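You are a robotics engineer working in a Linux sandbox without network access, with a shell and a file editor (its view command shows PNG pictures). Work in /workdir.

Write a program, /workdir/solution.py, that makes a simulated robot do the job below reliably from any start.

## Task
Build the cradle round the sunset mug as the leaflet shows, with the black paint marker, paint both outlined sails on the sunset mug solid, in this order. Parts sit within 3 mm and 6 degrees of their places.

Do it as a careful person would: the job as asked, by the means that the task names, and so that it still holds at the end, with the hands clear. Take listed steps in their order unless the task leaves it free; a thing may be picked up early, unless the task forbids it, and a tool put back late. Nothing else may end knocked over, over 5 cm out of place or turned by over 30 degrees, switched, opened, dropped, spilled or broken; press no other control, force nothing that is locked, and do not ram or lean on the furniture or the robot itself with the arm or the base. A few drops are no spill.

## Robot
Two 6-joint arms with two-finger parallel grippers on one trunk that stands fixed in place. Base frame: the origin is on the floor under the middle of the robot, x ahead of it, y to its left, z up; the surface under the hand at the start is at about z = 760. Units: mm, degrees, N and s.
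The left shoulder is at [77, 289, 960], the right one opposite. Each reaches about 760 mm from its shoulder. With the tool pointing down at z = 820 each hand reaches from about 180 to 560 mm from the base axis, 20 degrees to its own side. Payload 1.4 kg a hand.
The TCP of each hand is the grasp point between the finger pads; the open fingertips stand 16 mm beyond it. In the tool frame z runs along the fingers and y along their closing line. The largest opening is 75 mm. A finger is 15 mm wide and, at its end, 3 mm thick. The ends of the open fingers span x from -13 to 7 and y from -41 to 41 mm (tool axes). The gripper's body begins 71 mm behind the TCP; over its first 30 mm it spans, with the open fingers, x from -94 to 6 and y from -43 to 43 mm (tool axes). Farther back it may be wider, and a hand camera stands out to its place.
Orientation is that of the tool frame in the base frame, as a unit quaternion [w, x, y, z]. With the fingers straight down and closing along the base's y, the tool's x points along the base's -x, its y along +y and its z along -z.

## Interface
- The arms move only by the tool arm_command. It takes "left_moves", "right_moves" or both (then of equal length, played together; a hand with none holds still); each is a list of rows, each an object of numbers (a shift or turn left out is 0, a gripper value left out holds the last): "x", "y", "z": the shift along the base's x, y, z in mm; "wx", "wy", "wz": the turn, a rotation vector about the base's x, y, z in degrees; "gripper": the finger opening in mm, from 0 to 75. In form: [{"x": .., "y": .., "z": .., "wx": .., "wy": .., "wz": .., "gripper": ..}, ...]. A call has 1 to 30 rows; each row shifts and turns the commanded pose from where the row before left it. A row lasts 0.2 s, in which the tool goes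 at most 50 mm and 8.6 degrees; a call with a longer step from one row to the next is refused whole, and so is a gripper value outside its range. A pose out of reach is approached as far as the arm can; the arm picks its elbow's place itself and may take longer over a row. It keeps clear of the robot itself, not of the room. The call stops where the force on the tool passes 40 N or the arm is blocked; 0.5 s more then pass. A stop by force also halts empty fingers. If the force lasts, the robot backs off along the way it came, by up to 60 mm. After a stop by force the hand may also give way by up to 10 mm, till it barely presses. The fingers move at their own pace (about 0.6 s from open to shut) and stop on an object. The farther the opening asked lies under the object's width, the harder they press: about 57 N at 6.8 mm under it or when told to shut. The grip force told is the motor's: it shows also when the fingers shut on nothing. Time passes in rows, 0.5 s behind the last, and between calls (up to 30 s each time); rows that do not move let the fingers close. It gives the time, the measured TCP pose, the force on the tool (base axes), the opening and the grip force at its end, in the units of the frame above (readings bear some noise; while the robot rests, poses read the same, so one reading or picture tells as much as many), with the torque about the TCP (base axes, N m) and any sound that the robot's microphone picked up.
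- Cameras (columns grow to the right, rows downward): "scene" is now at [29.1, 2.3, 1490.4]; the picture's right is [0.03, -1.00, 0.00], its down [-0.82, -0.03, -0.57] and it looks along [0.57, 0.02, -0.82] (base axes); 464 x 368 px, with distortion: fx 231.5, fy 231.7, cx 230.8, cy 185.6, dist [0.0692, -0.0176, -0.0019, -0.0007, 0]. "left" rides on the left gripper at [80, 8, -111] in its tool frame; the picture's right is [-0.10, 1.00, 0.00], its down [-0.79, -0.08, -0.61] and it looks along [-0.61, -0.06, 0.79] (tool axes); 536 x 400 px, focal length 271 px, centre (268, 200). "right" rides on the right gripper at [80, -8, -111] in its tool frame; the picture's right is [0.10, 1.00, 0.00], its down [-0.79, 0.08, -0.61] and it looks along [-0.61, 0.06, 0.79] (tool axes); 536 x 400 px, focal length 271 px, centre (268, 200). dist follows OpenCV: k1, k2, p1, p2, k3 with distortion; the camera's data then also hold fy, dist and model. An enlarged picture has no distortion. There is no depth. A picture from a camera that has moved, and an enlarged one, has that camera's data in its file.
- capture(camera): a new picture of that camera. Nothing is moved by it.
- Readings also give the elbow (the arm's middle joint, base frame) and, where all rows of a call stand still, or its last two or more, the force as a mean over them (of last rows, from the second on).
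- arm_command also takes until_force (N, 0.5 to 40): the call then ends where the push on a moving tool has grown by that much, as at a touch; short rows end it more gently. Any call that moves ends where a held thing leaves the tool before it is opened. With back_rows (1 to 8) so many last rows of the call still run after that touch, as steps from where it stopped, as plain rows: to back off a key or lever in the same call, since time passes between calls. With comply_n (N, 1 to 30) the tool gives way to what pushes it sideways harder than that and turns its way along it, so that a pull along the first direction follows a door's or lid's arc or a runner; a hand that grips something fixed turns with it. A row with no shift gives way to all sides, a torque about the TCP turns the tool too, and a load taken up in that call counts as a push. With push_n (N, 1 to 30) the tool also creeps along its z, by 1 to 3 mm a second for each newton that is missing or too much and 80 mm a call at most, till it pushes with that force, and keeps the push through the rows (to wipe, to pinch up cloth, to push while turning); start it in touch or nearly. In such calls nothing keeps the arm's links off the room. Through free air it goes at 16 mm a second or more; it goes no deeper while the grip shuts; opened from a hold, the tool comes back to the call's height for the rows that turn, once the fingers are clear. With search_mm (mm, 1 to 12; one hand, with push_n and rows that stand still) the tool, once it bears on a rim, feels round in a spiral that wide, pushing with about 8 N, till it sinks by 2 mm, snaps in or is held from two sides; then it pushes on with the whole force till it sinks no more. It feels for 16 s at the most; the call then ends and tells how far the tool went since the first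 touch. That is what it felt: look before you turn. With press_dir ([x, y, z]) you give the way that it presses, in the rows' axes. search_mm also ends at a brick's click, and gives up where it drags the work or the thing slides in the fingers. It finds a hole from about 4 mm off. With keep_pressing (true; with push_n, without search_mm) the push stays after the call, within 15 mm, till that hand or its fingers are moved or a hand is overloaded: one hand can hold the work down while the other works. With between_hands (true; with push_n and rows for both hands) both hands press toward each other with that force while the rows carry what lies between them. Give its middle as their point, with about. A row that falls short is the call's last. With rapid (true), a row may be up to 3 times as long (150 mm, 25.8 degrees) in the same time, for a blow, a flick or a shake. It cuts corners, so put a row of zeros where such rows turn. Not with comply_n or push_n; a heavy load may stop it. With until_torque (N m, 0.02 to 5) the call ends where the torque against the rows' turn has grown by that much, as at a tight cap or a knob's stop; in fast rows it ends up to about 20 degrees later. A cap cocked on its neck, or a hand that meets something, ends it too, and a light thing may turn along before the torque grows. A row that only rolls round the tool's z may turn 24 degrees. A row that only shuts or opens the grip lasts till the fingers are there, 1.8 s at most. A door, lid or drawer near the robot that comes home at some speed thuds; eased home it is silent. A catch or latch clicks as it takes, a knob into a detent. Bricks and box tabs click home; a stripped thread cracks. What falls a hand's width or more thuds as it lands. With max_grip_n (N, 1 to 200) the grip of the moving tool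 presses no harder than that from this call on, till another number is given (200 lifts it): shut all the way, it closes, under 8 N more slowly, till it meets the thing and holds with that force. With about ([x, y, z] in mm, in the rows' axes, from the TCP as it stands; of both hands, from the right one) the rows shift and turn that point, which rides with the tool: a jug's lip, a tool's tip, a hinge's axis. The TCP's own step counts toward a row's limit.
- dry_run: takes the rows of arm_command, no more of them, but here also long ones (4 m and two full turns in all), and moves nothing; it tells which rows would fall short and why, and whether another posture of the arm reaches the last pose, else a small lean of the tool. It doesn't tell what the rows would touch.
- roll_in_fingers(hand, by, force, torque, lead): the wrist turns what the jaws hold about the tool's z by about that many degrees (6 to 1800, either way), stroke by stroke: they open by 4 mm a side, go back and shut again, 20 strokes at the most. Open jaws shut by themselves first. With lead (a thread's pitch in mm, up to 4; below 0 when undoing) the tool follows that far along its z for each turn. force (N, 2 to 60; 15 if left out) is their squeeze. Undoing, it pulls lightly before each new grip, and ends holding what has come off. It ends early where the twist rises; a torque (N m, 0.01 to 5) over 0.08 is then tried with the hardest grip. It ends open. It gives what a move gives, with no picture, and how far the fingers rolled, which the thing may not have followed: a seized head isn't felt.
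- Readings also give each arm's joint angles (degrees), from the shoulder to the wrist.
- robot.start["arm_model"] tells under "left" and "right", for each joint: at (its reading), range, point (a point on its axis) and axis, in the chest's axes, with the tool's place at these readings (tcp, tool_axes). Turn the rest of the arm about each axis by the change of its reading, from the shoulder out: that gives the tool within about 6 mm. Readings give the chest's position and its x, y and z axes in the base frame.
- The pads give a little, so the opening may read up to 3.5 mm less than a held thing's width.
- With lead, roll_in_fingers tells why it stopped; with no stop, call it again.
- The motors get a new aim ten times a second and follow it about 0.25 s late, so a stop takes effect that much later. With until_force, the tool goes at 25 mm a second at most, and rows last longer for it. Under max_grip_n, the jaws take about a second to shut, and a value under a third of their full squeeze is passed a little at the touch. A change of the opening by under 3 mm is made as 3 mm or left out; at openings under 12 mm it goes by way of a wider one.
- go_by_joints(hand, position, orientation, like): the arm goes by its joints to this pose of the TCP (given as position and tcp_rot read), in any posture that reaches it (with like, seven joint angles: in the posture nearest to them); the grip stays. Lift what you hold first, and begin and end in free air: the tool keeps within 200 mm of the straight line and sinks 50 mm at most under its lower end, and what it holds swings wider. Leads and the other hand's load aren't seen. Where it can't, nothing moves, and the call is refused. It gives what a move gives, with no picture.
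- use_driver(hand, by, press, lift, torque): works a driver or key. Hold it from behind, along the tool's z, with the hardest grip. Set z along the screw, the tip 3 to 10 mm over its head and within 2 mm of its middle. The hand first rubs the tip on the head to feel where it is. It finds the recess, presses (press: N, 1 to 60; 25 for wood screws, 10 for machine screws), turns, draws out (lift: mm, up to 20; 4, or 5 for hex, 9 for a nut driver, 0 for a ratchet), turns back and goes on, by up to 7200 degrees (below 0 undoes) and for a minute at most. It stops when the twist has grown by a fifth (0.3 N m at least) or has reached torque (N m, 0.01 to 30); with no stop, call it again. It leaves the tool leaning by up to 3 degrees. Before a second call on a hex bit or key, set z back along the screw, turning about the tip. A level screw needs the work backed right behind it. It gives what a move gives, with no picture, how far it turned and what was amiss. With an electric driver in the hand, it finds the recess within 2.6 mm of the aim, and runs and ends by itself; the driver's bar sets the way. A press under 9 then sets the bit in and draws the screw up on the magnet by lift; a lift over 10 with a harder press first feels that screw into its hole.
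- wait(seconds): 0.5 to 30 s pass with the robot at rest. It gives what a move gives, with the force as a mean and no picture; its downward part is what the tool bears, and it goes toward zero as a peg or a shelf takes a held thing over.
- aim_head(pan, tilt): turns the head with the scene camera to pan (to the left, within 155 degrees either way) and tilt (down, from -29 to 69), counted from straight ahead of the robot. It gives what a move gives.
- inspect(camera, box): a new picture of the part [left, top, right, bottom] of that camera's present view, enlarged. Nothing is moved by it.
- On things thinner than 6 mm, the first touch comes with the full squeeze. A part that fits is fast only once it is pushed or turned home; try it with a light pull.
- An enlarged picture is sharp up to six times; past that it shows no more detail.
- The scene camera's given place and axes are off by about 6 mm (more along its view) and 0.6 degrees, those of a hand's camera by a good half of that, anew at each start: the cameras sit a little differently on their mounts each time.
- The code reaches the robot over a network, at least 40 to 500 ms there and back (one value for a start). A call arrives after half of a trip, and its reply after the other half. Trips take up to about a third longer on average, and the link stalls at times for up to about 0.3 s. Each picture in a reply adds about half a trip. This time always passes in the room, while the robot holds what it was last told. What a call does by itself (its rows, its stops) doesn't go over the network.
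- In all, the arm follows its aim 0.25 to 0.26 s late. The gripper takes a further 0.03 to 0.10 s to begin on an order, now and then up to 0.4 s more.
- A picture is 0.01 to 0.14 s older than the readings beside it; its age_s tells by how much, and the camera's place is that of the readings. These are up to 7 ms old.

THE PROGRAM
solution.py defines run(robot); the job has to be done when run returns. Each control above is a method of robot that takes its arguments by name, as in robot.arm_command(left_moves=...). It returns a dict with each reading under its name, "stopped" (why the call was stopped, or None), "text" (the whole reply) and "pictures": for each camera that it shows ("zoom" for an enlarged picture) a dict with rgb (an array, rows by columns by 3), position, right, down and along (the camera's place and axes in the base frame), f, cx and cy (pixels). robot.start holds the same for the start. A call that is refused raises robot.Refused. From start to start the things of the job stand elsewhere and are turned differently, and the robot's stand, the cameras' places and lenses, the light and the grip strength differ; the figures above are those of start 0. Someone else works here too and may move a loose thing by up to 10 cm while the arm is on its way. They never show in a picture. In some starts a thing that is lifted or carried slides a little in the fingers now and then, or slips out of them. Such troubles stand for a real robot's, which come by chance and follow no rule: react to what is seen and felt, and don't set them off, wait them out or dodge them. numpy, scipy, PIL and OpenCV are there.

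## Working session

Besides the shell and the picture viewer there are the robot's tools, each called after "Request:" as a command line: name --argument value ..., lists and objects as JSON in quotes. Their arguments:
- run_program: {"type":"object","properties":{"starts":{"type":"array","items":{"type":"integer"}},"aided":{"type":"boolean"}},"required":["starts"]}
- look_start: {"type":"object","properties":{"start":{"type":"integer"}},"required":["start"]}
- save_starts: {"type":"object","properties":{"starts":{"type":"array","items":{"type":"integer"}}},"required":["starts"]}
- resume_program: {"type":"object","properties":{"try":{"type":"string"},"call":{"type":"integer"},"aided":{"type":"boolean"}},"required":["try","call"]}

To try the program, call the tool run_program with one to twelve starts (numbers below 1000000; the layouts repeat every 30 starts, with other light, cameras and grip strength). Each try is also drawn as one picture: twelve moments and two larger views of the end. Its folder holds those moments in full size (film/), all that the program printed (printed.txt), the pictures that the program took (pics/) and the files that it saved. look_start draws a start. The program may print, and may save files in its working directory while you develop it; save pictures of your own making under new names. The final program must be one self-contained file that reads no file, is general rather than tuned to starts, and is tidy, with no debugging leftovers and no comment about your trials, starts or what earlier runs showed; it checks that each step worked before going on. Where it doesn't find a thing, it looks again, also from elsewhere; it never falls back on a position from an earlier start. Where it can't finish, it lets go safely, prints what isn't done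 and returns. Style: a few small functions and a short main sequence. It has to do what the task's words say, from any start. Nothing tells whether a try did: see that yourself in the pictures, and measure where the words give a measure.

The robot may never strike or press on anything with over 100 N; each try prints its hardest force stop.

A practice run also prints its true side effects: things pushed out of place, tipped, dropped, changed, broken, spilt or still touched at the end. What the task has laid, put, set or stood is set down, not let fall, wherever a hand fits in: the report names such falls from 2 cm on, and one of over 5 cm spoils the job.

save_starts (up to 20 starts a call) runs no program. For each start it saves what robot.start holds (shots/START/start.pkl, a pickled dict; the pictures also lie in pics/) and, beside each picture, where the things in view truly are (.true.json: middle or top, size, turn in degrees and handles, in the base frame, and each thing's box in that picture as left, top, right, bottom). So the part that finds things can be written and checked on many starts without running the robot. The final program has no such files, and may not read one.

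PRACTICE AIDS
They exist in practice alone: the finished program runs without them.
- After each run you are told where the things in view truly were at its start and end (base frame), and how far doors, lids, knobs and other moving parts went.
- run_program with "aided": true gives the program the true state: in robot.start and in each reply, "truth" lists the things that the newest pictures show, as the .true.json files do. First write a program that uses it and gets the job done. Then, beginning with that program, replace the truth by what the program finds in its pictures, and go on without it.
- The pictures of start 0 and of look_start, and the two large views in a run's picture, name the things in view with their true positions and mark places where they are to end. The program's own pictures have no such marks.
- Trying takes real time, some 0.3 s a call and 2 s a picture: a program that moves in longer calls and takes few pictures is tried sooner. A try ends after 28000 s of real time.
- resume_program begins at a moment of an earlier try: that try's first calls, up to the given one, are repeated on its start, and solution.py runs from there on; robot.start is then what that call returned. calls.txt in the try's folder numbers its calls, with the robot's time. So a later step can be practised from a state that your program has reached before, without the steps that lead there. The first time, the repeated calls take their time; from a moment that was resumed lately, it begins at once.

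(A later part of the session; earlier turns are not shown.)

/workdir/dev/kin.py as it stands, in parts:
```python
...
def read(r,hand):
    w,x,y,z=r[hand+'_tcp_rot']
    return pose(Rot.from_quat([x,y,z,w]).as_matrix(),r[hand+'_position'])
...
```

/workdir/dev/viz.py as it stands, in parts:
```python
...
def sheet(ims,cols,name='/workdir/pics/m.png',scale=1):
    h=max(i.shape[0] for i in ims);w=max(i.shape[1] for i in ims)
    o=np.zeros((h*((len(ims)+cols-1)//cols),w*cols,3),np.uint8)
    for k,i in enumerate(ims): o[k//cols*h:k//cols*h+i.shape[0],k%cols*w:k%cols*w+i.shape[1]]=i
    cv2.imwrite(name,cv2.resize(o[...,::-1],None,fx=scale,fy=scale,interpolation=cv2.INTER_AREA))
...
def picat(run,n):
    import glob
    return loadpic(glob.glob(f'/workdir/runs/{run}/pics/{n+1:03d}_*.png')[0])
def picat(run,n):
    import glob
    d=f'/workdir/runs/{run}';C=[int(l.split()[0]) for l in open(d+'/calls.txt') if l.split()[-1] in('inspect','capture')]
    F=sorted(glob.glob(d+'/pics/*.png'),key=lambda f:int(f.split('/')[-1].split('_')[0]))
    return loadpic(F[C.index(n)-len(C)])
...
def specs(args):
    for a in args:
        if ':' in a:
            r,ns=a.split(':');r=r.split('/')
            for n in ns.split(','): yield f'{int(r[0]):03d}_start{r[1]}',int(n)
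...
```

View /workdir/runs/049_start131/film.png

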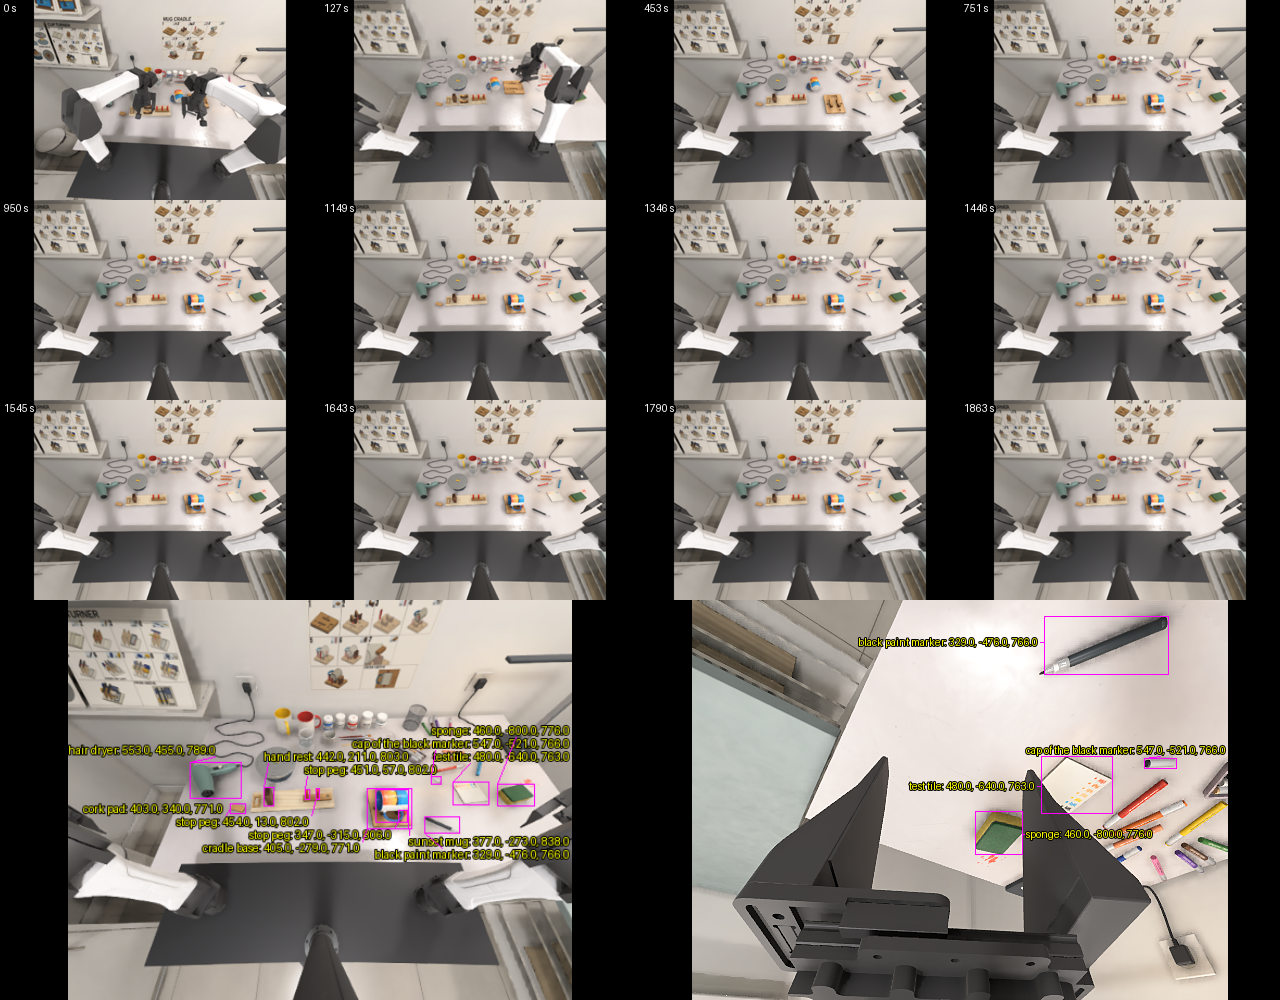

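```bash
cd /workdir; cat src/s7_skills.py
```

```text
# ---------------------------------------------------------------- looking with a hand

def park(arm, bench):
    """Takes a hand out of the head camera's view, and the other's way."""
    pose = pointing((200, 560 * SIDE[arm.side], 1000), 60 * SIDE[arm.side], 10)
    if norm(gap(arm.pose, pose)) > 40:
        travel(arm, bench, pose, least_room=-20)


def view_from_above(arm, bench, thing, marks=()):
    """Takes the open hand to where its camera sees the thing best, and the marks if it can."""
    target, size = spot(thing.pose), thing.kind.radius
    poses = np.array([pointing(target, arm.bearing(target), tilt, roll) @ shift(.15 * size + .6 * far, 0, -75 - size - far)
                      for tilt, roll, far in product((0, 12, 25, 37, 50), (0, -40, 40, -80, 80), (0, 60, 150))])
    costs = tool_costs(arm, poses, 75, bench.obstacles()) + norm(spot(poses) - target, axis=1) / 80
    costs += sum(.3 * blindness(poses @ arm.camera, mark, bench.but(bench.the(BASE))) for mark in marks) ** 2
    shown = np.array([len(shown_outline(thing.kind, thing.pose, spot(T @ arm.camera), 3, bench.but(thing))) for T in poses])
    if not np.isfinite(costs).any():
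        raise Setback(f"the {thing.kind.name} is out of the {arm.side} hand's reach")
    travel(arm, bench, poses[np.argmin(costs - 3 * shown / (shown.max() + 1))], gripper=75)


def anchor(arm, thing, seen):
    """Makes arm and thing agree. The hand sees better how a small thing is turned, the head the base."""
    if thing.kind is BASE:
        arm.calibrate(seen, thing.pose)
    else:
        arm.offset = arm.offset + spot(thing.pose) - spot(seen)
        thing.pose = moved_to(seen, spot(thing.pose))


def readings(arm, bench, thing):
    """Ways in which a thing may lie: a score, the length of the edges found, and its pose for the head and the hand."""
    kind, others = thing.kind, bench.but(thing)
    turns = np.array([turn("z", a) @ thing.pose for a in range(-9, 10, 3)] + possible_turns(kind) * (kind not in (BASE, MUG)))
    near = arm.look(thing.corners, 40 if kind is BASE else 30)
    #D _Dev.view = near; SNAP('e', (arm, thing))
    far_scores, far_rays = match_paints(kind, turns, bench.view, spot(thing.pose), 15, others)
    near_scores, near_rays = match_paints(kind, turns, near, spot(thing.pose), 16 + kind.radius / 4, others)
    for steady, tilt in ((True, 2 if kind in (BASE, MUG) else 1), (False, 5)):
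        for k in best_distinct(kind, turns, (far_scores + near_scores) * (near_scores > .3) * (kind.steady(turns) == steady), 5):
            T = bench.rested(kind, turns[k], far_rays[k])
            seen = moved_to(T, near.eye + near_rays[k] * norm(spot(T) - near.eye))
            share, seen = best_fit(kind, seen, near, (3, 3, 4, tilt, tilt, 5), others + arm.hiders(), tries=15)
            T, far_score = bench.settle(thing, moved_to(seen, spot(T)), (9, 9, .01, .5, .5, 1))
            paints = [match_paints(kind, [P], view, spot(P), 0, others, 3)[0][0] for P, view in ((seen, near), (T, bench.view))]
            stays = kind.steady(T) or room(T[None], kind.points, bench.obstacles(thing)).min() < 6
            score = 2 * paints[0] + paints[1] + share + .5 * far_score + .3 * stays
            if share > .48 and score > 2.8:
                yield score, share * len(shown_outline(kind, seen, near.eye, 1, others)), T, seen


def examine(arm, bench, thing):
    """Finds just how a thing lies, from the hand's picture and the head's together."""
    arm.offset = arm.calibrated_offset
    view_from_above(arm, bench, thing)
    if bench.in_socket(thing):
        return sight(arm, bench, thing)
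    ways = list(readings(arm, bench, thing))
    if not ways:
        bench.lose(thing)
        raise Setback(f"the {thing.kind.name} is not where it was")
    _, _, T, seen = max(ways, key=lambda way: way[0] + .5 * np.log(way[1]))
    if thing.kind is not BASE:
        ray = unit(spot(T) - bench.view.eye)
        T = bench.rested(thing.kind, T, ray)
        rise = seen[2, 3] - T[2, 3]
        thing.pose = shift(ray * rise / ray[2] * (rise > 8)) @ T
    anchor(arm, thing, seen)


def refit(arm, bench, thing, doubt, axes=None):
    """The pose at which a new picture from the hand shows a thing that is about where it is thought to be."""
    others = bench.but(thing) + arm.hiders()
    if arm.held and arm.held.kind is not thing.kind:
        others.append(Thing(arm.held.kind, arm.pose @ arm.held.pose))
    view = arm.look(thing.corners, 14)
    outline = shown_outline(thing.kind, thing.pose, view.eye, 1, others)[:, :3]
    if arm.held and view.inside(view.project(apply(thing.pose, outline))).sum() < thing.kind.radius / 2:
        return thing.pose  # too little of it shows from here
    share, pose = best_fit(thing.kind, thing.pose, view, doubt, others, axes)
    if share < .42:
        raise Setback(f"the {thing.kind.name} is not seen where it should be")
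    return pose


def sight(arm, bench, thing):
    """Sets the arm right by a thing; by the board if that is the pad, which hardly shows against its socket."""
    if bench.in_socket(thing):
        seen = refit(arm, bench, bench.the(BOARD), (6, 6, 4, 1, 1, 1), thing.pose) @ SOCKET
    else:
        tilt, yaw = (.6, 1) if thing.kind is BASE else (1, 3) if thing.kind in (PEG, MARKER, MUG) else (2, 3)
        seen = refit(arm, bench, thing, (3, 3, 2, tilt, tilt, yaw))
    anchor(arm, thing, seen)


def gauge(arm, bench):
    """Measures how the held thing sits between the fingers, unless something hides it."""
    held = Thing(arm.held.kind, arm.pose @ arm.held.pose)
    if not blindness((arm.pose @ arm.camera)[None], spot(held.pose), bench.but())[0]:
        doubt = (4, 1.5, 3, 7, 7, 7) if held.kind is MUG else (3, .5, 3, 1, 6, 1)
        arm.held.pose = inv(arm.pose) @ refit(arm, bench, held, doubt, arm.pose)


# ---------------------------------------------------------------- picking and placing

def over_table(tool, opening):
    """The tool drawn back along its fingers till their tips clear the table."""
    return tool @ shift(0, 0, max(0, .5 - heights(tool[None], fingertips(opening + 4)).min()) / tool[2, 2])


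def grasp(arm, bench, thing, tool, width):
    """Closes the fingers on a thing; tool is the hand's pose in the thing's frame."""
    opening = min(width + 16, 75)
    back = shift(12 * Z - 16 * (thing.pose @ tool)[:3, 2])
    arm.grip(opening)
    travel(arm, bench, back @ thing.pose @ tool)
    sight(arm, bench, thing)
    goal, trim = over_table(thing.pose @ tool, opening), np.zeros(3)
    on_table = over_table(shift(-2 * Z) @ goal, opening)[2, 3] > goal[2, 3] - 1.9
    for _ in range(4):
        arm.follow(*arm.run_up(shift(trim) @ back @ goal, shift(trim) @ goal))
        miss = spot(arm.pose) - spot(goal)
        #D LOG('   miss', miss, 'over', goal[2, 3] - (thing.pose @ tool)[2, 3], 'F', _Dev.last[arm.side + '_wrist_force'])
        error = norm(miss * (1, 1, .45 if on_table else .7))
        if not 2 < error < 8:
            break
        trim = np.maximum(trim - .8 * miss.clip(-3, 3), (-9, -9, -3))
    if error < 4:
        if on_table:
            arm.grip(width + 4)
            arm.follow(Leg(arm.joints(shift(-2 * Z) @ over_table(thing.pose @ tool, width + 4)), 3, -1.5 * Z))
        with suppress(Setback):  # the jolt of closing on a heavy thing may stop the call
            arm.grip(0)
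    if not width - 4.5 < arm.opening < width + 1.3:
        #D LOG('   opening', arm.opening, 'of', width, 'error', error)
        arm.misses.append(goal)
        if arm.opening < 3 or bench.in_socket(thing):
            bench.lose(thing)
        let_go(arm)
        raise Setback(f"the fingers missed the {thing.kind.name}")


def pick(arm, bench, thing, grip):
    grasp(arm, bench, thing, grip.pick, grip.width)
    felt = inv(arm.pose) @ thing.pose @ grip.pick
    arm.held, thing.lost, thing.seat = Thing(thing.kind, shift(spot(felt) * (1, 0, 1)) @ inv(grip.hold)), True, None
    arm.picked_at = arm.pose
    arm.go(shift(32 * Z) @ arm.pose, pace=4)
    gauge(arm, bench)


def let_go(arm, away=np.zeros(3)):
    """Eases off, opens a little and draws back."""
    arm.lean *= 0
    arm.follow(Leg(arm.joints(arm.pose)), laden=False)
    arm.held = None
    arm.grip(min(arm.opening + 12, 75))
    clear = shift(12 * Z - 14 * arm.pose[:3, 2] + .2 * away) @ arm.pose
    arm.go(clear, shift(12 * Z + .8 * away) @ clear, pace=5)


def set_down(arm, bench, thing, tool):
    travel(arm, bench, shift(20 * Z) @ tool)
    arm.follow(Leg(arm.joints(tool), 3), Leg(arm.joints(shift(-3 * Z) @ tool), 3, -(1 + thing.kind.weight / 2) * Z))
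    thing.pose = arm.pose @ arm.held.pose
    let_go(arm)


def tool_for(arm, place):
    """The tool's pose that puts the held thing at place."""
    tool = place @ inv(arm.held.pose)
    joints = arm.joints(tool)
    if abs(joints - joints.clip(JOINT_LOW, JOINT_HIGH)).max() > 3 or heights(tool[None], WRIST_POINTS).min() < -3:
        raise Setback(f"the {arm.held.kind.name} sits askew in the fingers")
    return tool


def carry_to(arm, bench, thing, place):
    """Sets the held thing down on the table at this pose."""
    travel(arm, bench, tool_for(arm, shift(22 * Z) @ place))
    gauge(arm, bench)
    set_down(arm, bench, thing, tool_for(arm, nearest_twin(thing.kind, place, arm.pose @ arm.held.pose)))


def nearest_twin(kind, place, pose):
    """Of the poses that look like place, the one turned least from pose."""
    twins = kind.twins if kind not in (PEG, MARKER) else np.array([T @ yaw for T in kind.twins[[0, -1]] for yaw in yaws(1)])
    return place @ twins[((place @ twins)[:, :3, :3] * pose[:3, :3]).sum((1, 2)).argmax()]


def aim_at_seat(arm, bench, step):
    """Looks at the base and at what takes the part, and gives the part's place."""
    sight(arm, bench, bench.the(BASE))
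    host = bench.the(step.host)
    if host.kind is not BASE:
        host.pose = bench.seats(host.kind)[0]
        host.pose = refit(arm, bench, host, (.8, .8, .2, .6, .6, 1))
    return host.pose @ step.place


def insert(arm, bench, step, away):
    """Lands the held part lightly, sees how far off it is and tries again, till it sinks into its seat."""
    trim, depth = np.zeros(6), step.depth
    place = aim_at_seat(arm, bench, step)
    gauge(arm, bench)
    for attempt in range(16):
        place = nearest_twin(step.kind, place, arm.pose @ arm.held.pose)
        asked, held = shift(ring(.15 * attempt, 0, 16)[7 * attempt % 16] * (attempt > 3)) @ place, arm.held.pose
        over = tool_for(arm, shift((depth + 1) * Z) @ nudge(asked, trim))
        landing = arm.joints(shift(-4 * Z) @ over)
        arm.follow(*arm.run_up(shift(away / 4 + (HOVER - 4) * Z) @ over, over), Leg(landing, 3), Leg(landing, 3, -1.5 * Z))
        trim -= .8 * gap(arm.pose @ held, asked).clip(-4, 4) * (1, 1, 0, 0, 0, 1)
        seen = aim_at_seat(arm, bench, step)
        gauge(arm, bench)
        off = gap(arm.pose @ arm.held.pose, nearest_twin(step.kind, seen, place))
        #D LOG('  insert', attempt, 'off', off, 'trim', trim)
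        if off[2] < depth - 3.5 and norm(off[:2]) < 4 if depth else abs(off[:3] @ place[:3, 2]) < .5 + .2 * attempt:
            return arm.follow(Leg(arm.joints(shift(-(max(off[2], 0) + 1) * Z) @ arm.pose), 2, -3 * Z))
        place = seen
    raise Setback(f"the {step.kind.name} does not go into its seat")


def check_seat(arm, bench, thing, step):
    """Looks at how a part sits."""
    arm.offset = arm.calibrated_offset
    view_from_above(arm, bench, thing, apply(bench.the(BASE).pose, BASE_MARKS))
    place = aim_at_seat(arm, bench, step)
    thing.pose, thing.seat = nearest_twin(thing.kind, place, thing.pose), None
    thing.pose = refit(arm, bench, thing, (2, 2, 1, 3, 3, 3))
    off = gap(thing.pose, nearest_twin(thing.kind, place, thing.pose))
    #D LOG('  sits', off)
    if norm(off[:3]) > step.play or norm(off[3:]) > 5.5:
        raise Setback(f"the {thing.kind.name} does not sit right")
    thing.seat = step


def seat(arm, bench, thing, step, place):
    """Puts the held part into its seat and lets go."""
    away, arm.offset = bench.the(BASE).pose[:3, :3] @ step.away, arm.calibrated_offset
    travel(arm, bench, tool_for(arm, shift(away + (step.depth + HOVER + 4) * Z) @ place))
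    insert(arm, bench, step, away)
    thing.pose, thing.lost = arm.pose @ arm.held.pose, False
    let_go(arm, away * (1, 1, 0))
    check_seat(arm, bench, thing, step)


def mug_shift(bench):
    """How far the mug lies from its place, along its axis."""
    return (inv(bench.the(BASE).pose) @ bench.the(MUG).pose)[0, 3]


def push_mug(arm, bench, side, height):
    """Pushes on one end of the mug with shut fingers, harder and harder till it has slid to its place."""
    base, mug = bench.the(BASE), bench.the(MUG)
    way = -side * base.pose[:3, 0]
    touch = base.pose @ shift(mug_shift(bench) + 57 * side, 7, height) @ frame(side * Y, -Z) @ turn("y", 12)
    arm.grip(0)
    travel(arm, bench, shift(30 * Z - 22 * way) @ touch)
    arm.go(shift(-12 * way) @ touch, touch, pace=3)
    force = 1
    while force < 7 and side * mug_shift(bench) > .4:
        force += np.clip(.12 * side * mug_shift(bench), .15, .4)
        arm.press(touch, force * way)
        sight(arm, bench, base)
        mug.pose = refit(arm, bench, mug, (2, 2, .3, .5, .5, .5))
        #D LOG('  push', force, mug_shift(bench), gap(arm.pose, touch))
    arm.go(shift(-12 * way) @ touch, shift(30 * Z - 22 * way) @ touch, pace=4)


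def centre_mug(arms, bench):
    """Slides the mug midway between the end pegs' holes: pushed low, or over a peg that is in the way at its foot."""
    arm, mug = arms[1], bench.the(MUG)
    for _ in range(4):
        check_seat(arm, bench, mug, mug.seat)
        side = np.sign(mug_shift(bench))
        pegged = any(t.seat and side * t.seat.away[0] > 0 for t in bench.things)
        if abs(mug_shift(bench)) < (1.8 if pegged else 1.1) or pegged and side > 0:
            break
        push_mug(arm, bench, side, 99 if pegged else 57)
    return True


def take(arms, bench, thing, plan_for):
    """Looks closely at a thing and picks it up; sets it down again unless the hold is final. Gives the plan."""
    arm, plan = None, plan_for(thing)
    for change_cost in (SET_DOWN_COST, np.inf):
        if plan.arm is not arm:
            arm = plan.arm
            park(arms[arm is arms[0]], bench)
            examine(arm, bench, thing)
            plan = plan_for(thing, first=arm, change_cost=change_cost)
    if not np.isfinite(plan.cost):
        raise Setback(f"no way to take hold of the {thing.kind.name}")
    #D LOG('PICK', _nm(thing), arm.side, 'cost', plan.cost, 'w', plan.grip.width, 'gc', plan.grip.cost, 'final', plan.final, spot(thing.pose), 'tilt', np.degrees(np.arccos(-(thing.pose @ plan.grip.pick)[2, 2])), 'at', spot(plan.grip.pick).round(), 'q', arm.joints(thing.pose @ plan.grip.pick).round(), 'put', spot(plan.put))
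    pick(arm, bench, thing, plan.grip)
    if not plan.final:
        carry_to(arm, bench, thing, plan.put)
    return plan


def put_aside(arm, bench):
    """Lifts what the hand holds out of any seat and sets it down: at a clear place if it can, else where it came from."""
    thing = next(t for t in bench.things if t.kind is arm.held.kind and t.lost)
    arm.follow(Leg(raised(arm, arm.joints(arm.pose), 25), 4))
    places = np.vstack(resting_poses(bench, thing)[:, None] @ thing.kind.twins)
    costs = tool_costs(arm, shift(2 * Z) @ places @ inv(arm.held.pose), arm.opening + 12, bench.obstacles())
    if np.isfinite(costs).any():
        with suppress(Setback):
            gauge(arm, bench)
            carry_to(arm, bench, thing, places[costs.argmin()])
    if arm.held:
        set_down(arm, bench, thing, arm.picked_at)


def in_sight(bench, kind):
    things = [t for t in bench.but() if t.kind is kind and not t.seat]
    if not things or bench.the(BASE).lost:
        raise Setback(f"no {(BASE if things else kind).name} in sight")
    return things


def next_step(arm, bench):
    """The leaflet's first step that is not done. Looks at parts that only seem to be in their places."""
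    for step in LEAFLET:
        place = bench.the(step.host).pose @ step.place
        for thing in bench.but():
            if thing.kind is step.kind and not thing.seat and norm(spot(thing.pose - place)) < 2 * step.play:
                with suppress(Setback):
                    check_seat(arm, bench, thing, step)
        if not any(thing.seat is step for thing in bench.things):
            return step


def add_part(arms, bench):
    """Makes one move toward the leaflet's next step; tells whether the cradle was complete."""
    step = next_step(arms[1], bench)
    if step is None:
        return True
    if step.away[0]:
        centre_mug(arms, bench)

    def plan_for(thing, **options):
        return plan_move(arms, bench, thing, *seat_costs(arms, bench, thing, step), **options)

    def bother(thing):
        return min(plan_for(thing, by_table=False).cost, 30) + norm(spot(thing.pose) - spot(bench.the(BASE).pose)) / 25

    plan = take(arms, bench, min(in_sight(bench, step.kind), key=bother), plan_for)
    if plan.final:
        seat(plan.arm, bench, plan.thing, step, plan.put)


def drag(arm, base, route):
    tool, force = inv(base.pose) @ arm.pose, np.zeros(3)
    for goal in route:
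        for _ in range(4):
            way = between(base.pose, goal, int(norm(gap(goal, base.pose)) / 110) + 1)
            arm.follow(*(Leg(arm.joints(T @ tool), 12, force) for T in way))
            base.pose = arm.pose @ inv(tool)
            short = (spot(goal @ tool) - spot(arm.pose)) * (1, 1, 0)
            #D LOG('  drag', short, force, gap(base.pose, goal), arm.opening)
            if norm(short) < 14:
                break
            force = (force + .12 * short).clip(-8, 8)
    let_go(arm)
    base.pose = shift(*spot(base.pose)[:2], TABLE) @ turn("z", gap(base.pose, np.eye(4))[5])


def fetch_base(arms, bench):
    """Draws the base near by its edge, or turns it to the work place by its middle; tells whether it was there."""
    arm, base = arms[1], in_sight(bench, BASE)[0]
    place = work_place(arm, np.clip(arm.bearing(spot(base.pose)), -25, 25))
    off = gap(base.pose, place)
    if norm(off[:2]) < 25 and abs(off[5]) < 8 or any(t.seat for t in bench.things):
        return True
    examine(arm, bench, base)
    near = norm(off[:2]) < 130
    tools = np.array([base.pose, place][:1 + near])[:, None] @ BASE.grips.pick
    k = np.where((BASE.grips.width > 20) == near, grip_costs([arm], BASE, tools, bench.obstacles(base), 45 * Z).sum(0), np.inf).argmin()
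    route = drag_route(arm, bench, BASE.grips.pick[k], near)
    grasp(arm, bench, base, BASE.grips.pick[k], BASE.grips.width[k])
    drag(arm, base, route)


def take_marker(arms, bench, direct):
    """Moves toward holding the marker nib first, in view of the hand's camera; tells whether it is so held."""
    nib = inv(MARKER.grips.hold)[:, :3, 2]
    costs = np.where((nib[:, 0] > 0) & (nib[:, 2] > .4), 20 * abs(nib[:, 2] - .5), np.inf)

    def plan_for(thing, **options):
        return plan_move(arms[1:], bench, thing, costs, MARKER.grips.hold, direct=direct, **options)

    return take(arms, bench, in_sight(bench, MARKER)[0], plan_for).final
```

```bash
cd /workdir; cat src/s5_bench.py; cat dev/load.py | head -60; cat dev/viz.py | head -60
```

```text
# ---------------------------------------------------------------- the table and what is on it

FLAT = (9, 9, .001, .001, .001, 9)


def table_map(views):
    """Joins enlarged pictures into one that looks straight down, with 1 mm pixels on the table."""
    eye = views[0].eye
    y, x = np.meshgrid(np.arange(600, -600, -1.), np.arange(840, 195, -1.))
    total, weight = np.zeros(x.shape + (3,)) + 1e-3, np.zeros(x.shape + (1,)) + 1e-3
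    for view in views:
        uv = view.project(np.dstack([x, y, 0 * x + TABLE]))
        share = np.minimum(uv, np.array(view.image.shape[1::-1]) - 1 - uv).min(2, keepdims=True).clip(0, 30)
        total, weight = total + share * sample(view.image, uv), weight + share
    return View(total / weight, frame(-X, -Z, eye), eye[2] - TABLE, (600 - eye[1], 840 - eye[0]))


def possible_turns(kind):
    """The ways a kind can rest, or lean on something."""
    leans = [turn(axis, a) for axis in "xy" for a in range(20, 180, 20)] if kind in (REST, PAD) else []
    return [yaw @ T for T in kind.rests + leans for yaw in yaws(15 if kind.radius < 50 else 5)]


class Bench:
    """Where things are, as the head camera sees them."""

    def __init__(self, robot):
        self.robot, self.view, self.clutter, self.decoys = robot, None, [], []
        self.things = [Thing(kind, shift(500, 0, TABLE), lost=True)
                       for kind in (BASE, BOARD, MUG, PEG, PEG, PEG, VEE, VEE, REST, PAD, MARKER)]

    def the(self, kind):
        return next(t for t in self.things if t.kind is kind)

    def but(self, *left_out):
        return [t for t in self.things if not t.lost and t not in left_out]

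    def seats(self, kind):
        return [self.the(step.host).pose @ step.place for step in LEAFLET if step.kind is kind]

    def in_socket(self, thing):
        return thing.kind is PAD and norm(spot(thing.pose - self.the(BOARD).pose @ SOCKET)) < 12

    def under_mug(self, thing):
        return any(thing.seat is step for step in LEAFLET[:3]) and norm(spot(self.the(MUG).pose - self.seats(MUG)[0])) < 20

    def obstacles(self, *left_out):
        return self.but(*left_out) + self.clutter + [Thing(PLATE, np.eye(4))]

    def survey(self):
        """Pictures the whole table anew and finds everything in it."""
        lens = self.robot.capture(camera="scene")["pictures"]["scene"]
        back = inv(picture_view(lens).pose)
        tiles = [apply(back, rect(325, 400, (x, y, TABLE))) for x in (355, 680) for y in (-400, 0, 400)]
        self.take_stock(table_map([picture_view(enlarge(self.robot, "scene", lens, tile, 20)) for tile in tiles]))

    def take_stock(self, view):
        """Searches for what is no longer where it was. A seated part in doubt is left for a hand to look at."""
        self.view = view
        for thing in sorted(self.things, key=lambda t: not t.lost):
            if not (thing.lost or self.under_mug(thing) or self.recheck(thing)):
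                thing.lost, thing.seat = not thing.seat, None
            if thing.lost:
                self.search(thing)
        if not self.clutter and len(self.but()) == len(self.things):
            self.find_clutter()

    def put(self, thing, pose):
        """Notes a new pose; what sits in the base goes with it."""
        for rider in self.things if thing.kind is BASE else ():
            if rider.seat:
                rider.pose = pose @ inv(thing.pose) @ rider.pose
        thing.pose, thing.lost = pose, False
        if self.in_socket(thing):
            thing.pose = self.the(BOARD).pose @ SOCKET

    def lose(self, thing):
        """Notes that a hand did not find a thing where it seemed to be."""
        thing.lost = True
        self.decoys.append((thing, spot(thing.pose)))

    def recheck(self, thing):
        """Whether a thing still lies about where it did; less is asked of the cradle, where one part hides another."""
        pose, hits = fit(thing.kind, thing.pose, self.view, 5, FLAT, self.but(thing))
        if hits.mean() > .55 and not thing.seat:
            self.put(thing, pose)
        built = thing.seat or thing.kind is BASE and any(t.seat for t in self.things)
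        hidden = len(hits) < min(40, .5 * len(shown_outline(thing.kind, pose, self.view.eye, 4.5, [])))
        return hidden or hits.mean() > (.3 if built else .55)

    def rested(self, kind, T, ray):
        """The pose on this ray of the head camera at which the shape just touches what is under it."""
        for place in self.seats(kind):
            there = moved_to(T, self.view.eye + ray * (place[2, 3] - self.view.eye[2]) / ray[2])
            if norm(spot(there - place)) < 16 and (kind is PAD or norm(abs(T[2, :3]) - abs(place[2, :3])) < .25):
                return there
        slabs = [t for t in self.but() if t.kind in (BASE, BOARD) and kind.radius < 70]
        for height in range(24):
            level = TABLE + height - apply(T, kind.corners)[:, 2].min() + T[2, 3]
            T = moved_to(T, self.view.eye + ray * (level - self.view.eye[2]) / ray[2])
            inside = [(apply(inv(s.pose) @ T, kind.points), s.kind.solids[0].corners.max(0)) for s in slabs]
            if not any((abs(p) < top - (3, 3, .4)).all(1).any() for p, top in inside):
                break
        return T

    def unlikely(self, thing, place):
        """Counts against places far from where a thing was or belongs, and those where a hand did not find it."""
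        homes = [thing.pose] + [self.the(BOARD).pose @ SOCKET] * (thing.kind is PAD)
        return min(norm(place - spot(T)) for T in homes) / 1500 + sum(.15 for t, p in self.decoys if t is thing and norm(p - place) < 30)

    def likely_places(self, thing, others):
        """The middles of the patches that have about this thing's paints and size."""
        view, kind = self.view, thing.kind
        mask = sum(view.paint(p) * (1 - .6 * view.cover(others, p, 3)) for p in kind.paints if p != "white")
        mask = cv2.resize(mask, None, fx=.25, fy=.25, interpolation=cv2.INTER_AREA)
        size = np.median(kind.high - kind.low) / 10 + 1
        blobs = cv2.GaussianBlur(mask, (0, 0), size) - .7 * cv2.GaussianBlur(mask, (0, 0), 2 * size)
        v, u = np.nonzero((blobs == cv2.dilate(blobs, disc(int(size) + 1))) & (blobs > .04))
        places = view.on_level(np.c_[u, v] * 4 + 1.5, TABLE + 20)
        return places[np.argsort([self.unlikely(thing, p) for p in places] - blobs[v, u])[:6]]

    def settle(self, thing, T, doubt=FLAT):
        """Fits a thing near this pose; the score is the share of its edges found, less if it cuts into another."""
        kind, others = thing.kind, self.but(thing)
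        T, hits = max((fit(kind, T, self.view, slack + kind.radius / 12, doubt, others) for slack in (3, 9)), key=lambda f: f[1].mean())
        cuts = any(kind.distance(apply(inv(T) @ t.pose, t.kind.points)).min() < -4 for t in others if t.kind.radius < 50)
        return T, hits.mean() - .4 * cuts

    def search(self, thing):
        """Looks for a lost thing in all the ways it can rest."""
        kind, others, best = thing.kind, self.but(thing) + self.clutter, (.4, None)
        turns = np.array(possible_turns(kind) + self.seats(kind))
        for place in self.likely_places(thing, others):
            scores, rays = match_paints(kind, turns, self.view, place, .6 * kind.radius, others)
            scores -= .07 * (abs(turns[:, 2, :3]).max(1) < .99) + .2 * (kind.radius > 100) * (turns[:, :3, 0] @ thing.pose[:3, 0] < -.7)
            for k in best_distinct(kind, turns, scores - .31, 7):
                score = scores[k] - self.unlikely(thing, place)
                if score + .5 > best[0]:
                    T, edges = self.settle(thing, self.rested(kind, turns[k], rays[k]))
                    best = max(best, (score + .5 * edges, T), key=lambda b: b[0])
        if best[1] is not None:
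            self.put(thing, best[1])

    def find_clutter(self):
        """Everything else on the table, as prisms that widen upward, since things may overhang."""
        view = self.view
        shade = cv2.GaussianBlur((view.tones[2] * 100 + 200).clip(0, 200).astype(np.uint8), (0, 0), .8)
        mask = (cv2.Canny(shade, 14, 30, L2gradient=True) > 0) | (view.paint("white") < .5)
        mask = cv2.morphologyEx(mask * (1 - view.cover(self.things, grow=10)), cv2.MORPH_CLOSE, disc(11))
        ground = view.on_level(np.dstack(np.meshgrid(*map(range, mask.shape[::-1]))), TABLE)
        shadows = view.cover(self.things, grow=22)
        for height in (14, 58):
            foot = cv2.morphologyEx(mask & sample(mask, view.project(ground + .8 * height * Z)), cv2.MORPH_OPEN, disc(height // 4 + 1))
            for contour in cv2.findContours(foot, cv2.RETR_EXTERNAL, cv2.CHAIN_APPROX_SIMPLE)[0]:
                rim = cv2.approxPolyDP(cv2.convexHull(contour), 1, True)[:, 0]
                if len(rim) > 2 and not shadows[tuple(rim.mean(0).astype(int)[::-1])]:
                    rim = view.on_level(rim, TABLE)
                    top = rim + height * (1.2 * Z + .42 * unit(rim - rim.mean(0)))
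                    self.clutter.append(Thing(Shape([([rim, top], "any")]), np.eye(4)))


import glob as _g
for _f in sorted(_g.glob('/workdir/src/s*.py'))+['/workdir/dev/viz.py']: exec(compile(open(_f).read(),_f,'exec'))
def loadpic(f):
    import json
    f=f.replace('.png','');p=json.load(open(f+'.json'));p['rgb']=cv2.imread(f+'.png')[...,::-1].copy();return p
import pickle,time
np.set_printoptions(precision=2,suppress=True,linewidth=200)
def draw(view,things,scale=1,others=(),col=(0,255,0)):
    im=cv2.resize((view.image*190).clip(0,255).astype(np.uint8),None,fx=scale,fy=scale,interpolation=cv2.INTER_CUBIC)
    for t in things:
        P=shown_outline(t.kind,t.pose,view.eye,4/scale*norm(apply(t.pose,t.kind.corners.mean(0))-view.eye)/view.f,[o for o in others if o is not t])[:,:3]
        for u in (view.project(apply(t.pose,P))+.5)*scale-.5:
            if abs(u).max()<5000: cv2.circle(im,tuple((u*16).round().astype(int).tolist()),10,col if hasattr(t.kind,'name') else (255,0,255),-1,cv2.LINE_AA,4)
    return im
def sheet(ims,cols,name='/workdir/pics/m.png',scale=1):
    h=max(i.shape[0] for i in ims);w=max(i.shape[1] for i in ims)
    o=np.zeros((h*((len(ims)+cols-1)//cols),w*cols,3),np.uint8)
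    for k,i in enumerate(ims): o[k//cols*h:k//cols*h+i.shape[0],k%cols*w:k%cols*w+i.shape[1]]=i
    cv2.imwrite(name,cv2.resize(o[...,::-1],None,fx=scale,fy=scale,interpolation=cv2.INTER_AREA))
PC=dict(dusky=(90,60,90),pink=(255,170,170),pale=(255,255,170),amber=(230,160,40),brown=(120,60,20),red=(255,0,0),sunset=(255,0,200),blue=(0,80,255),black=(60,60,60),white=(255,255,255))
def labels(v):
    L=np.dstack([v.paint(p) for p in PC]+[np.full(v.image.shape[:2],.4)]);return np.array(list(PC.values())+[(0,200,0)],np.uint8)[L.argmax(2)]
def snap(f):
    import io,zlib
    d=dict(globals());d.update({f'step{k}':s for k,s in enumerate(LEAFLET)});d['robot']=None
    class U(pickle.Unpickler):
        def persistent_load(s,k): return d[k]
    return U(io.BytesIO(zlib.decompress(open(f,'rb').read()))).load()
def picat(run,n):
    import glob
    return loadpic(glob.glob(f'/workdir/runs/{run}/pics/{n+1:03d}_*.png')[0])
def picat(run,n):
    import glob
    d=f'/workdir/runs/{run}';C=[int(l.split()[0]) for l in open(d+'/calls.txt') if l.split()[-1] in('inspect','capture')]
    F=sorted(glob.glob(d+'/pics/*.png'),key=lambda f:int(f.split('/')[-1].split('_')[0]))
    return loadpic(F[C.index(n)-len(C)])
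def case(run,n):
    "the refit whose picture is call n"
    arms,b,c,(arm,thing,a,k)=snap(f'/workdir/runs/{run}/snap{n-1:04d}r.pkl');pic=picat(run,n)
    arm.look=lambda *a:picture_view(pic,arm.pose@arm.camera,arm.lens)
    others=b.but(thing)+arm.hiders()+([Thing(arm.held.kind,arm.pose@arm.held.pose)] if arm.held and arm.held.kind is not thing.kind else [])
    if len(a)==3: a=((4, 1.5, 3, 7, 7, 7) if thing.kind is MUG else a[0],a[2])
    if len(a)==2 and np.ndim(a[1])==0: a=a[:1]
    return arm,b,thing,a,k,others
def hitpic(kind,T,v,others):
    im=(v.image*190).clip(0,255).astype(np.uint8);pixel=norm(spot(T)-v.eye)/v.f
    L=shown_outline(kind,T,v.eye,4*pixel,others);L=L[v.inside(v.project(apply(T,L[:,:3])))];uv=v.project(apply(T,L[:,:3]))
    n=unit(v.project(apply(T,L[:,:3]+.1*L[:,3:6]))-uv)[:,::-1]*(1,-1);r=max(3,round(kind.slop/pixel));off,st=edges_across(v,uv,n,r,kind.edge_paints,L[:,6])
    h=(st*np.exp(-.5*(off/r*4)**2)).sum(1)>.1
    for u,k in zip(uv,h): cv2.circle(im,tuple((u*16).round().astype(int).tolist()),12,(0,255,0) if k else (255,0,255),-1,cv2.LINE_AA,4)
    cv2.putText(im,f'{h.mean():.2f}',(5,22),0,.7,(255,255,0),2);return im
def mapat(run,n):
    c=[int(l.split()[0]) for l in open(f'/workdir/runs/{run}/log.txt') if ' survey ' in l and int(l.split()[0])<=n][-1]
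    return table_map([picture_view(picat(run,k)) for k in range(c-5,c+1)])
def specs(args):
    for a in args:
        if ':' in a:
            r,ns=a.split(':');r=r.split('/')
            for n in ns.split(','): yield f'{int(r[0]):03d}_start{r[1]}',int(n)
def excase(name):
    f,png,pose,ff,c,p=pickle.load(open(f'/workdir/dev/cases/{name}','rb'))
    arms,b,_,(arm,t)=snap(f);b.view=View(cv2.imdecode(png,1)/150,pose,ff,c)
    return arm,b,t,picture_view(p,arm.pose@arm.camera,arm.lens)
```

```bash
cd /workdir; head -3 runs/049_start131/calls.txt; awk '{print $1,$2,$NF}' runs/049_start131/calls.txt | awk '$2>440 && $2<720' | grep -v arm_command | awk '{printf "%s:%s:%s ", $1,$2,substr($3,1,1)}' | fold -w 220; echo; grep -n "LEAFLET" -A14 src/s2_shapes.py | head -50; grep -n "^MUG" -B22 -A8 src/s2_shapes.py
```

```text
1 1.3 s aim_head
2 6.3 s arm_command
3 10.9 s arm_command
202:442.5:i 203:442.7:i 206:452.6:c 207:452.7:i 208:452.9:i 209:453.0:i 210:453.1:i 211:453.3:i 212:453.4:i 214:462.2:i 217:468.9:i 222:482.0:i 224:488.6:i 225:489.3:i 227:493.5:i 228:494.2:i 230:498.6:i 231:499.9:i 237:
510.5:i 238:510.7:i 240:516.0:c 241:516.1:i 242:516.3:i 243:516.4:i 244:516.5:i 245:516.7:i 246:516.9:i 248:524.7:i 251:532.8:i 257:544.5:i 260:554.9:i 261:555.2:i 263:562.7:i 264:563.6:i 266:571.3:i 267:571.8:i 269:579.
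7:i 270:580.8:i 276:593.3:i 277:594.5:i 280:605.1:c 281:605.3:i 282:605.4:i 283:605.6:i 284:605.7:i 285:605.9:i 286:606.0:i 289:614.9:i 290:615.6:i 292:620.3:i 295:628.9:c 296:629.0:i 297:629.1:i 298:629.3:i 299:629.5:i 
300:629.6:i 301:629.8:i 304:639.2:i 305:639.6:i 307:644.4:i 310:653.0:c 311:653.2:i 312:653.3:i 313:653.5:i 314:653.6:i 315:653.8:i 316:653.9:i 319:663.3:i 320:663.8:i 322:668.9:i 325:677.5:c 326:677.7:i 327:677.8:i 328:
678.0:i 329:678.1:i 330:678.3:i 331:678.4:i 334:687.9:i 335:688.4:i 337:693.1:i 340:701.6:c 341:701.8:i 342:701.9:i 343:702.1:i 344:702.2:i 345:702.4:i 346:702.5:i 349:712.0:i 350:712.4:i 352:717.3:i 
211:LEAFLET = [Step(VEE, BASE, shift(31, 7, 35) @ turn("z", 90), 9, (0, 0, 0)),
212-           Step(VEE, BASE, shift(-29, 7, 35) @ turn("z", 90), 9, (0, 0, 0)),
213-           Step(PEG, BASE, shift(-31, 64, 45), 9, (0, 10, 0)),
214-           Step(MUG, BASE, frame(Z, X, (0, 7, 84)), 0, (0, 0, 25), 9),
215-           Step(PEG, BASE, shift(56.8, 7, 45), 9, (30, 0, 0)),
216-           Step(PEG, BASE, shift(-56.8, 7, 45), 9, (-30, 0, 0)),
217-           Step(REST, BASE, shift(-12, -63, 46) @ turn("z", 90), 9, (0, -15, 0)),
218-           Step(PAD, REST, shift(0, 0, 36), 8, (0, -15, 0))]
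219-
220-FINGER = [rect(x1 - x0, thick, ((x0 + x1) / 2, thick / 2, z)) for z, x0, x1, thick in
221-          ((-71, -94, 8, 22), (-50, -94, 8, 22), (-34, -53, 7.5, 16), (-12, -32, 7, 7.5), (16, -6, 6.5, 2.8))]
222-PALM = Shape([(block(100, 86, -110, -66, -44), "black")])
223-WRIST = Shape([(loft, "black") for loft in (block(104, 96, -110, -62, -44), block(60, 60, -240, -110, -44),
224-                                            block(90, 30, -135, -119, 30), block(40, 46, -143, -103, 88))])
225-PLATE = Shape([(block(380, 900, 785, 878), "black")])
169-
170-
171-def peg_pinches():
172-    """Grips near the upper end, but none in which the hand's camera sees the peg end on."""
173-    return [Grip(g.pick @ shift(-aside * X), g.hold @ shift(-aside * X), 14, g.cost + aside / 3) for aside in (0, 2.5)
174-            for g in pinches(Y, 14, [(0, 0, 23)], (6, 12.5)) if g.hold[1, 1] > 0 and abs(g.hold[2, :3] @ SIGHT) < .95]
175-
176-
177-def vee_lofts():
178-    def slab(low, high):
179-        return [[(x, -8, low(z)), (x, 8, low(z)), (x, 8, high(z)), (x, -8, high(z))] for x, z in ((-33, 22), (0, 0), (33, 22))]
180-    return [(slab(lambda z: -22, lambda z: z - 2.2), "brown"), (slab(lambda z: z - 2.2, lambda z: z), "amber brown")]
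181-
182-
183-BASE = Kind("cradle base", [(block(146, 170, 4, 22), "amber")],
184-            [hole(rim + 22 * Z, "amber") for rim in
185-             (rect(17.6, 67.6, (-29, 7, 0)), rect(17.6, 67.6, (31, 7, 0)), rect(51.6, 25.6, (-12, -63, 0)),
186-              ring(7.8, (-56.8, 7, 0)), ring(7.8, (56.8, 7, 0)), ring(7.8, (-31, 64, 0)))],
187-            grips=pinches(Y, 9.2, [(-12, -80.4, 21)], [12], range(-40, 41, 10)) + pinches(X, 42.4, [(1, 3, 18.5)], [12], (-20, 0, 20)))
188-SOCKET = shift(-153, 0, 21)  # where the board keeps the cork pad
189-BOARD = Kind("ware board", [(block(350, 100, 0, 10), "pale"), (block(120, 30, 9, 20, 105), "amber"),
190-                            (block(30, 60, 9, 20, SOCKET[0, 3]), "amber")])
191:MUG = Kind("sunset mug", mug_lofts(), mug_borders(), rests=[(90, 0, -26), (-90, 0, 26)], grips=handle_pinches(), weight=3.3)
192-PEG = Kind("stop peg", [(lathe([(6, -32), (7, -31), (7, 31), (6, 32)]), "red")], rests=[(0, 0), (90, 0)],
193-           twins=[turn("x", flip) @ T for flip in (0, 180) for T in yaws(15)], grips=peg_pinches())
194-VEE = Kind("vee block", vee_lofts(), rests=[(0, 0), (90, 0), (0, 90), (180, 0)], twins=yaws(180),
195-           grips=pinches(X, 66, [(0, 0, 9)]) + pinches(Y, 16, [(0, 0, -6), (21, 0, 4)]))
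196-REST = Kind("hand rest", [(block(24, 50, -33, 33), "brown")],
197-            [hole(rect(15.6, 37.6, 33 * Z), "brown"), border(rect(24, 50, 18 * Z)[[0, 1, 2, 3, 0]], (X, Y, -X, -Y, X), "brown")],
198-            rests=[(0, 0), (90, 0), (0, 90), (180, 0)], twins=yaws(180), weight=.5,
199-            grips=[g for axis, width in ((X, 24), (Y, 50)) for g in pinches(axis, width, [(0, 0, 21), (0, 0, -15)])])
```

```bash
cd /workdir/dev; cat > t70.py <<'E'
import sys
exec(open('load.py').read())
ims=[]
for run,n in specs(sys.argv[1:]):
    im=picat(run,n)['rgb'];im=cv2.resize(im,None,fx=400/max(im.shape[:2]),fy=400/max(im.shape[:2]),interpolation=cv2.INTER_AREA)
    cv2.putText(im,str(n),(5,20),0,.6,(255,0,255),2);ims.append(im)
sheet(ims,4)
E
python t70.py 49/131:237,238,257,261,264,267,270,276,277,289,290,292
```

```text
(no output)
```

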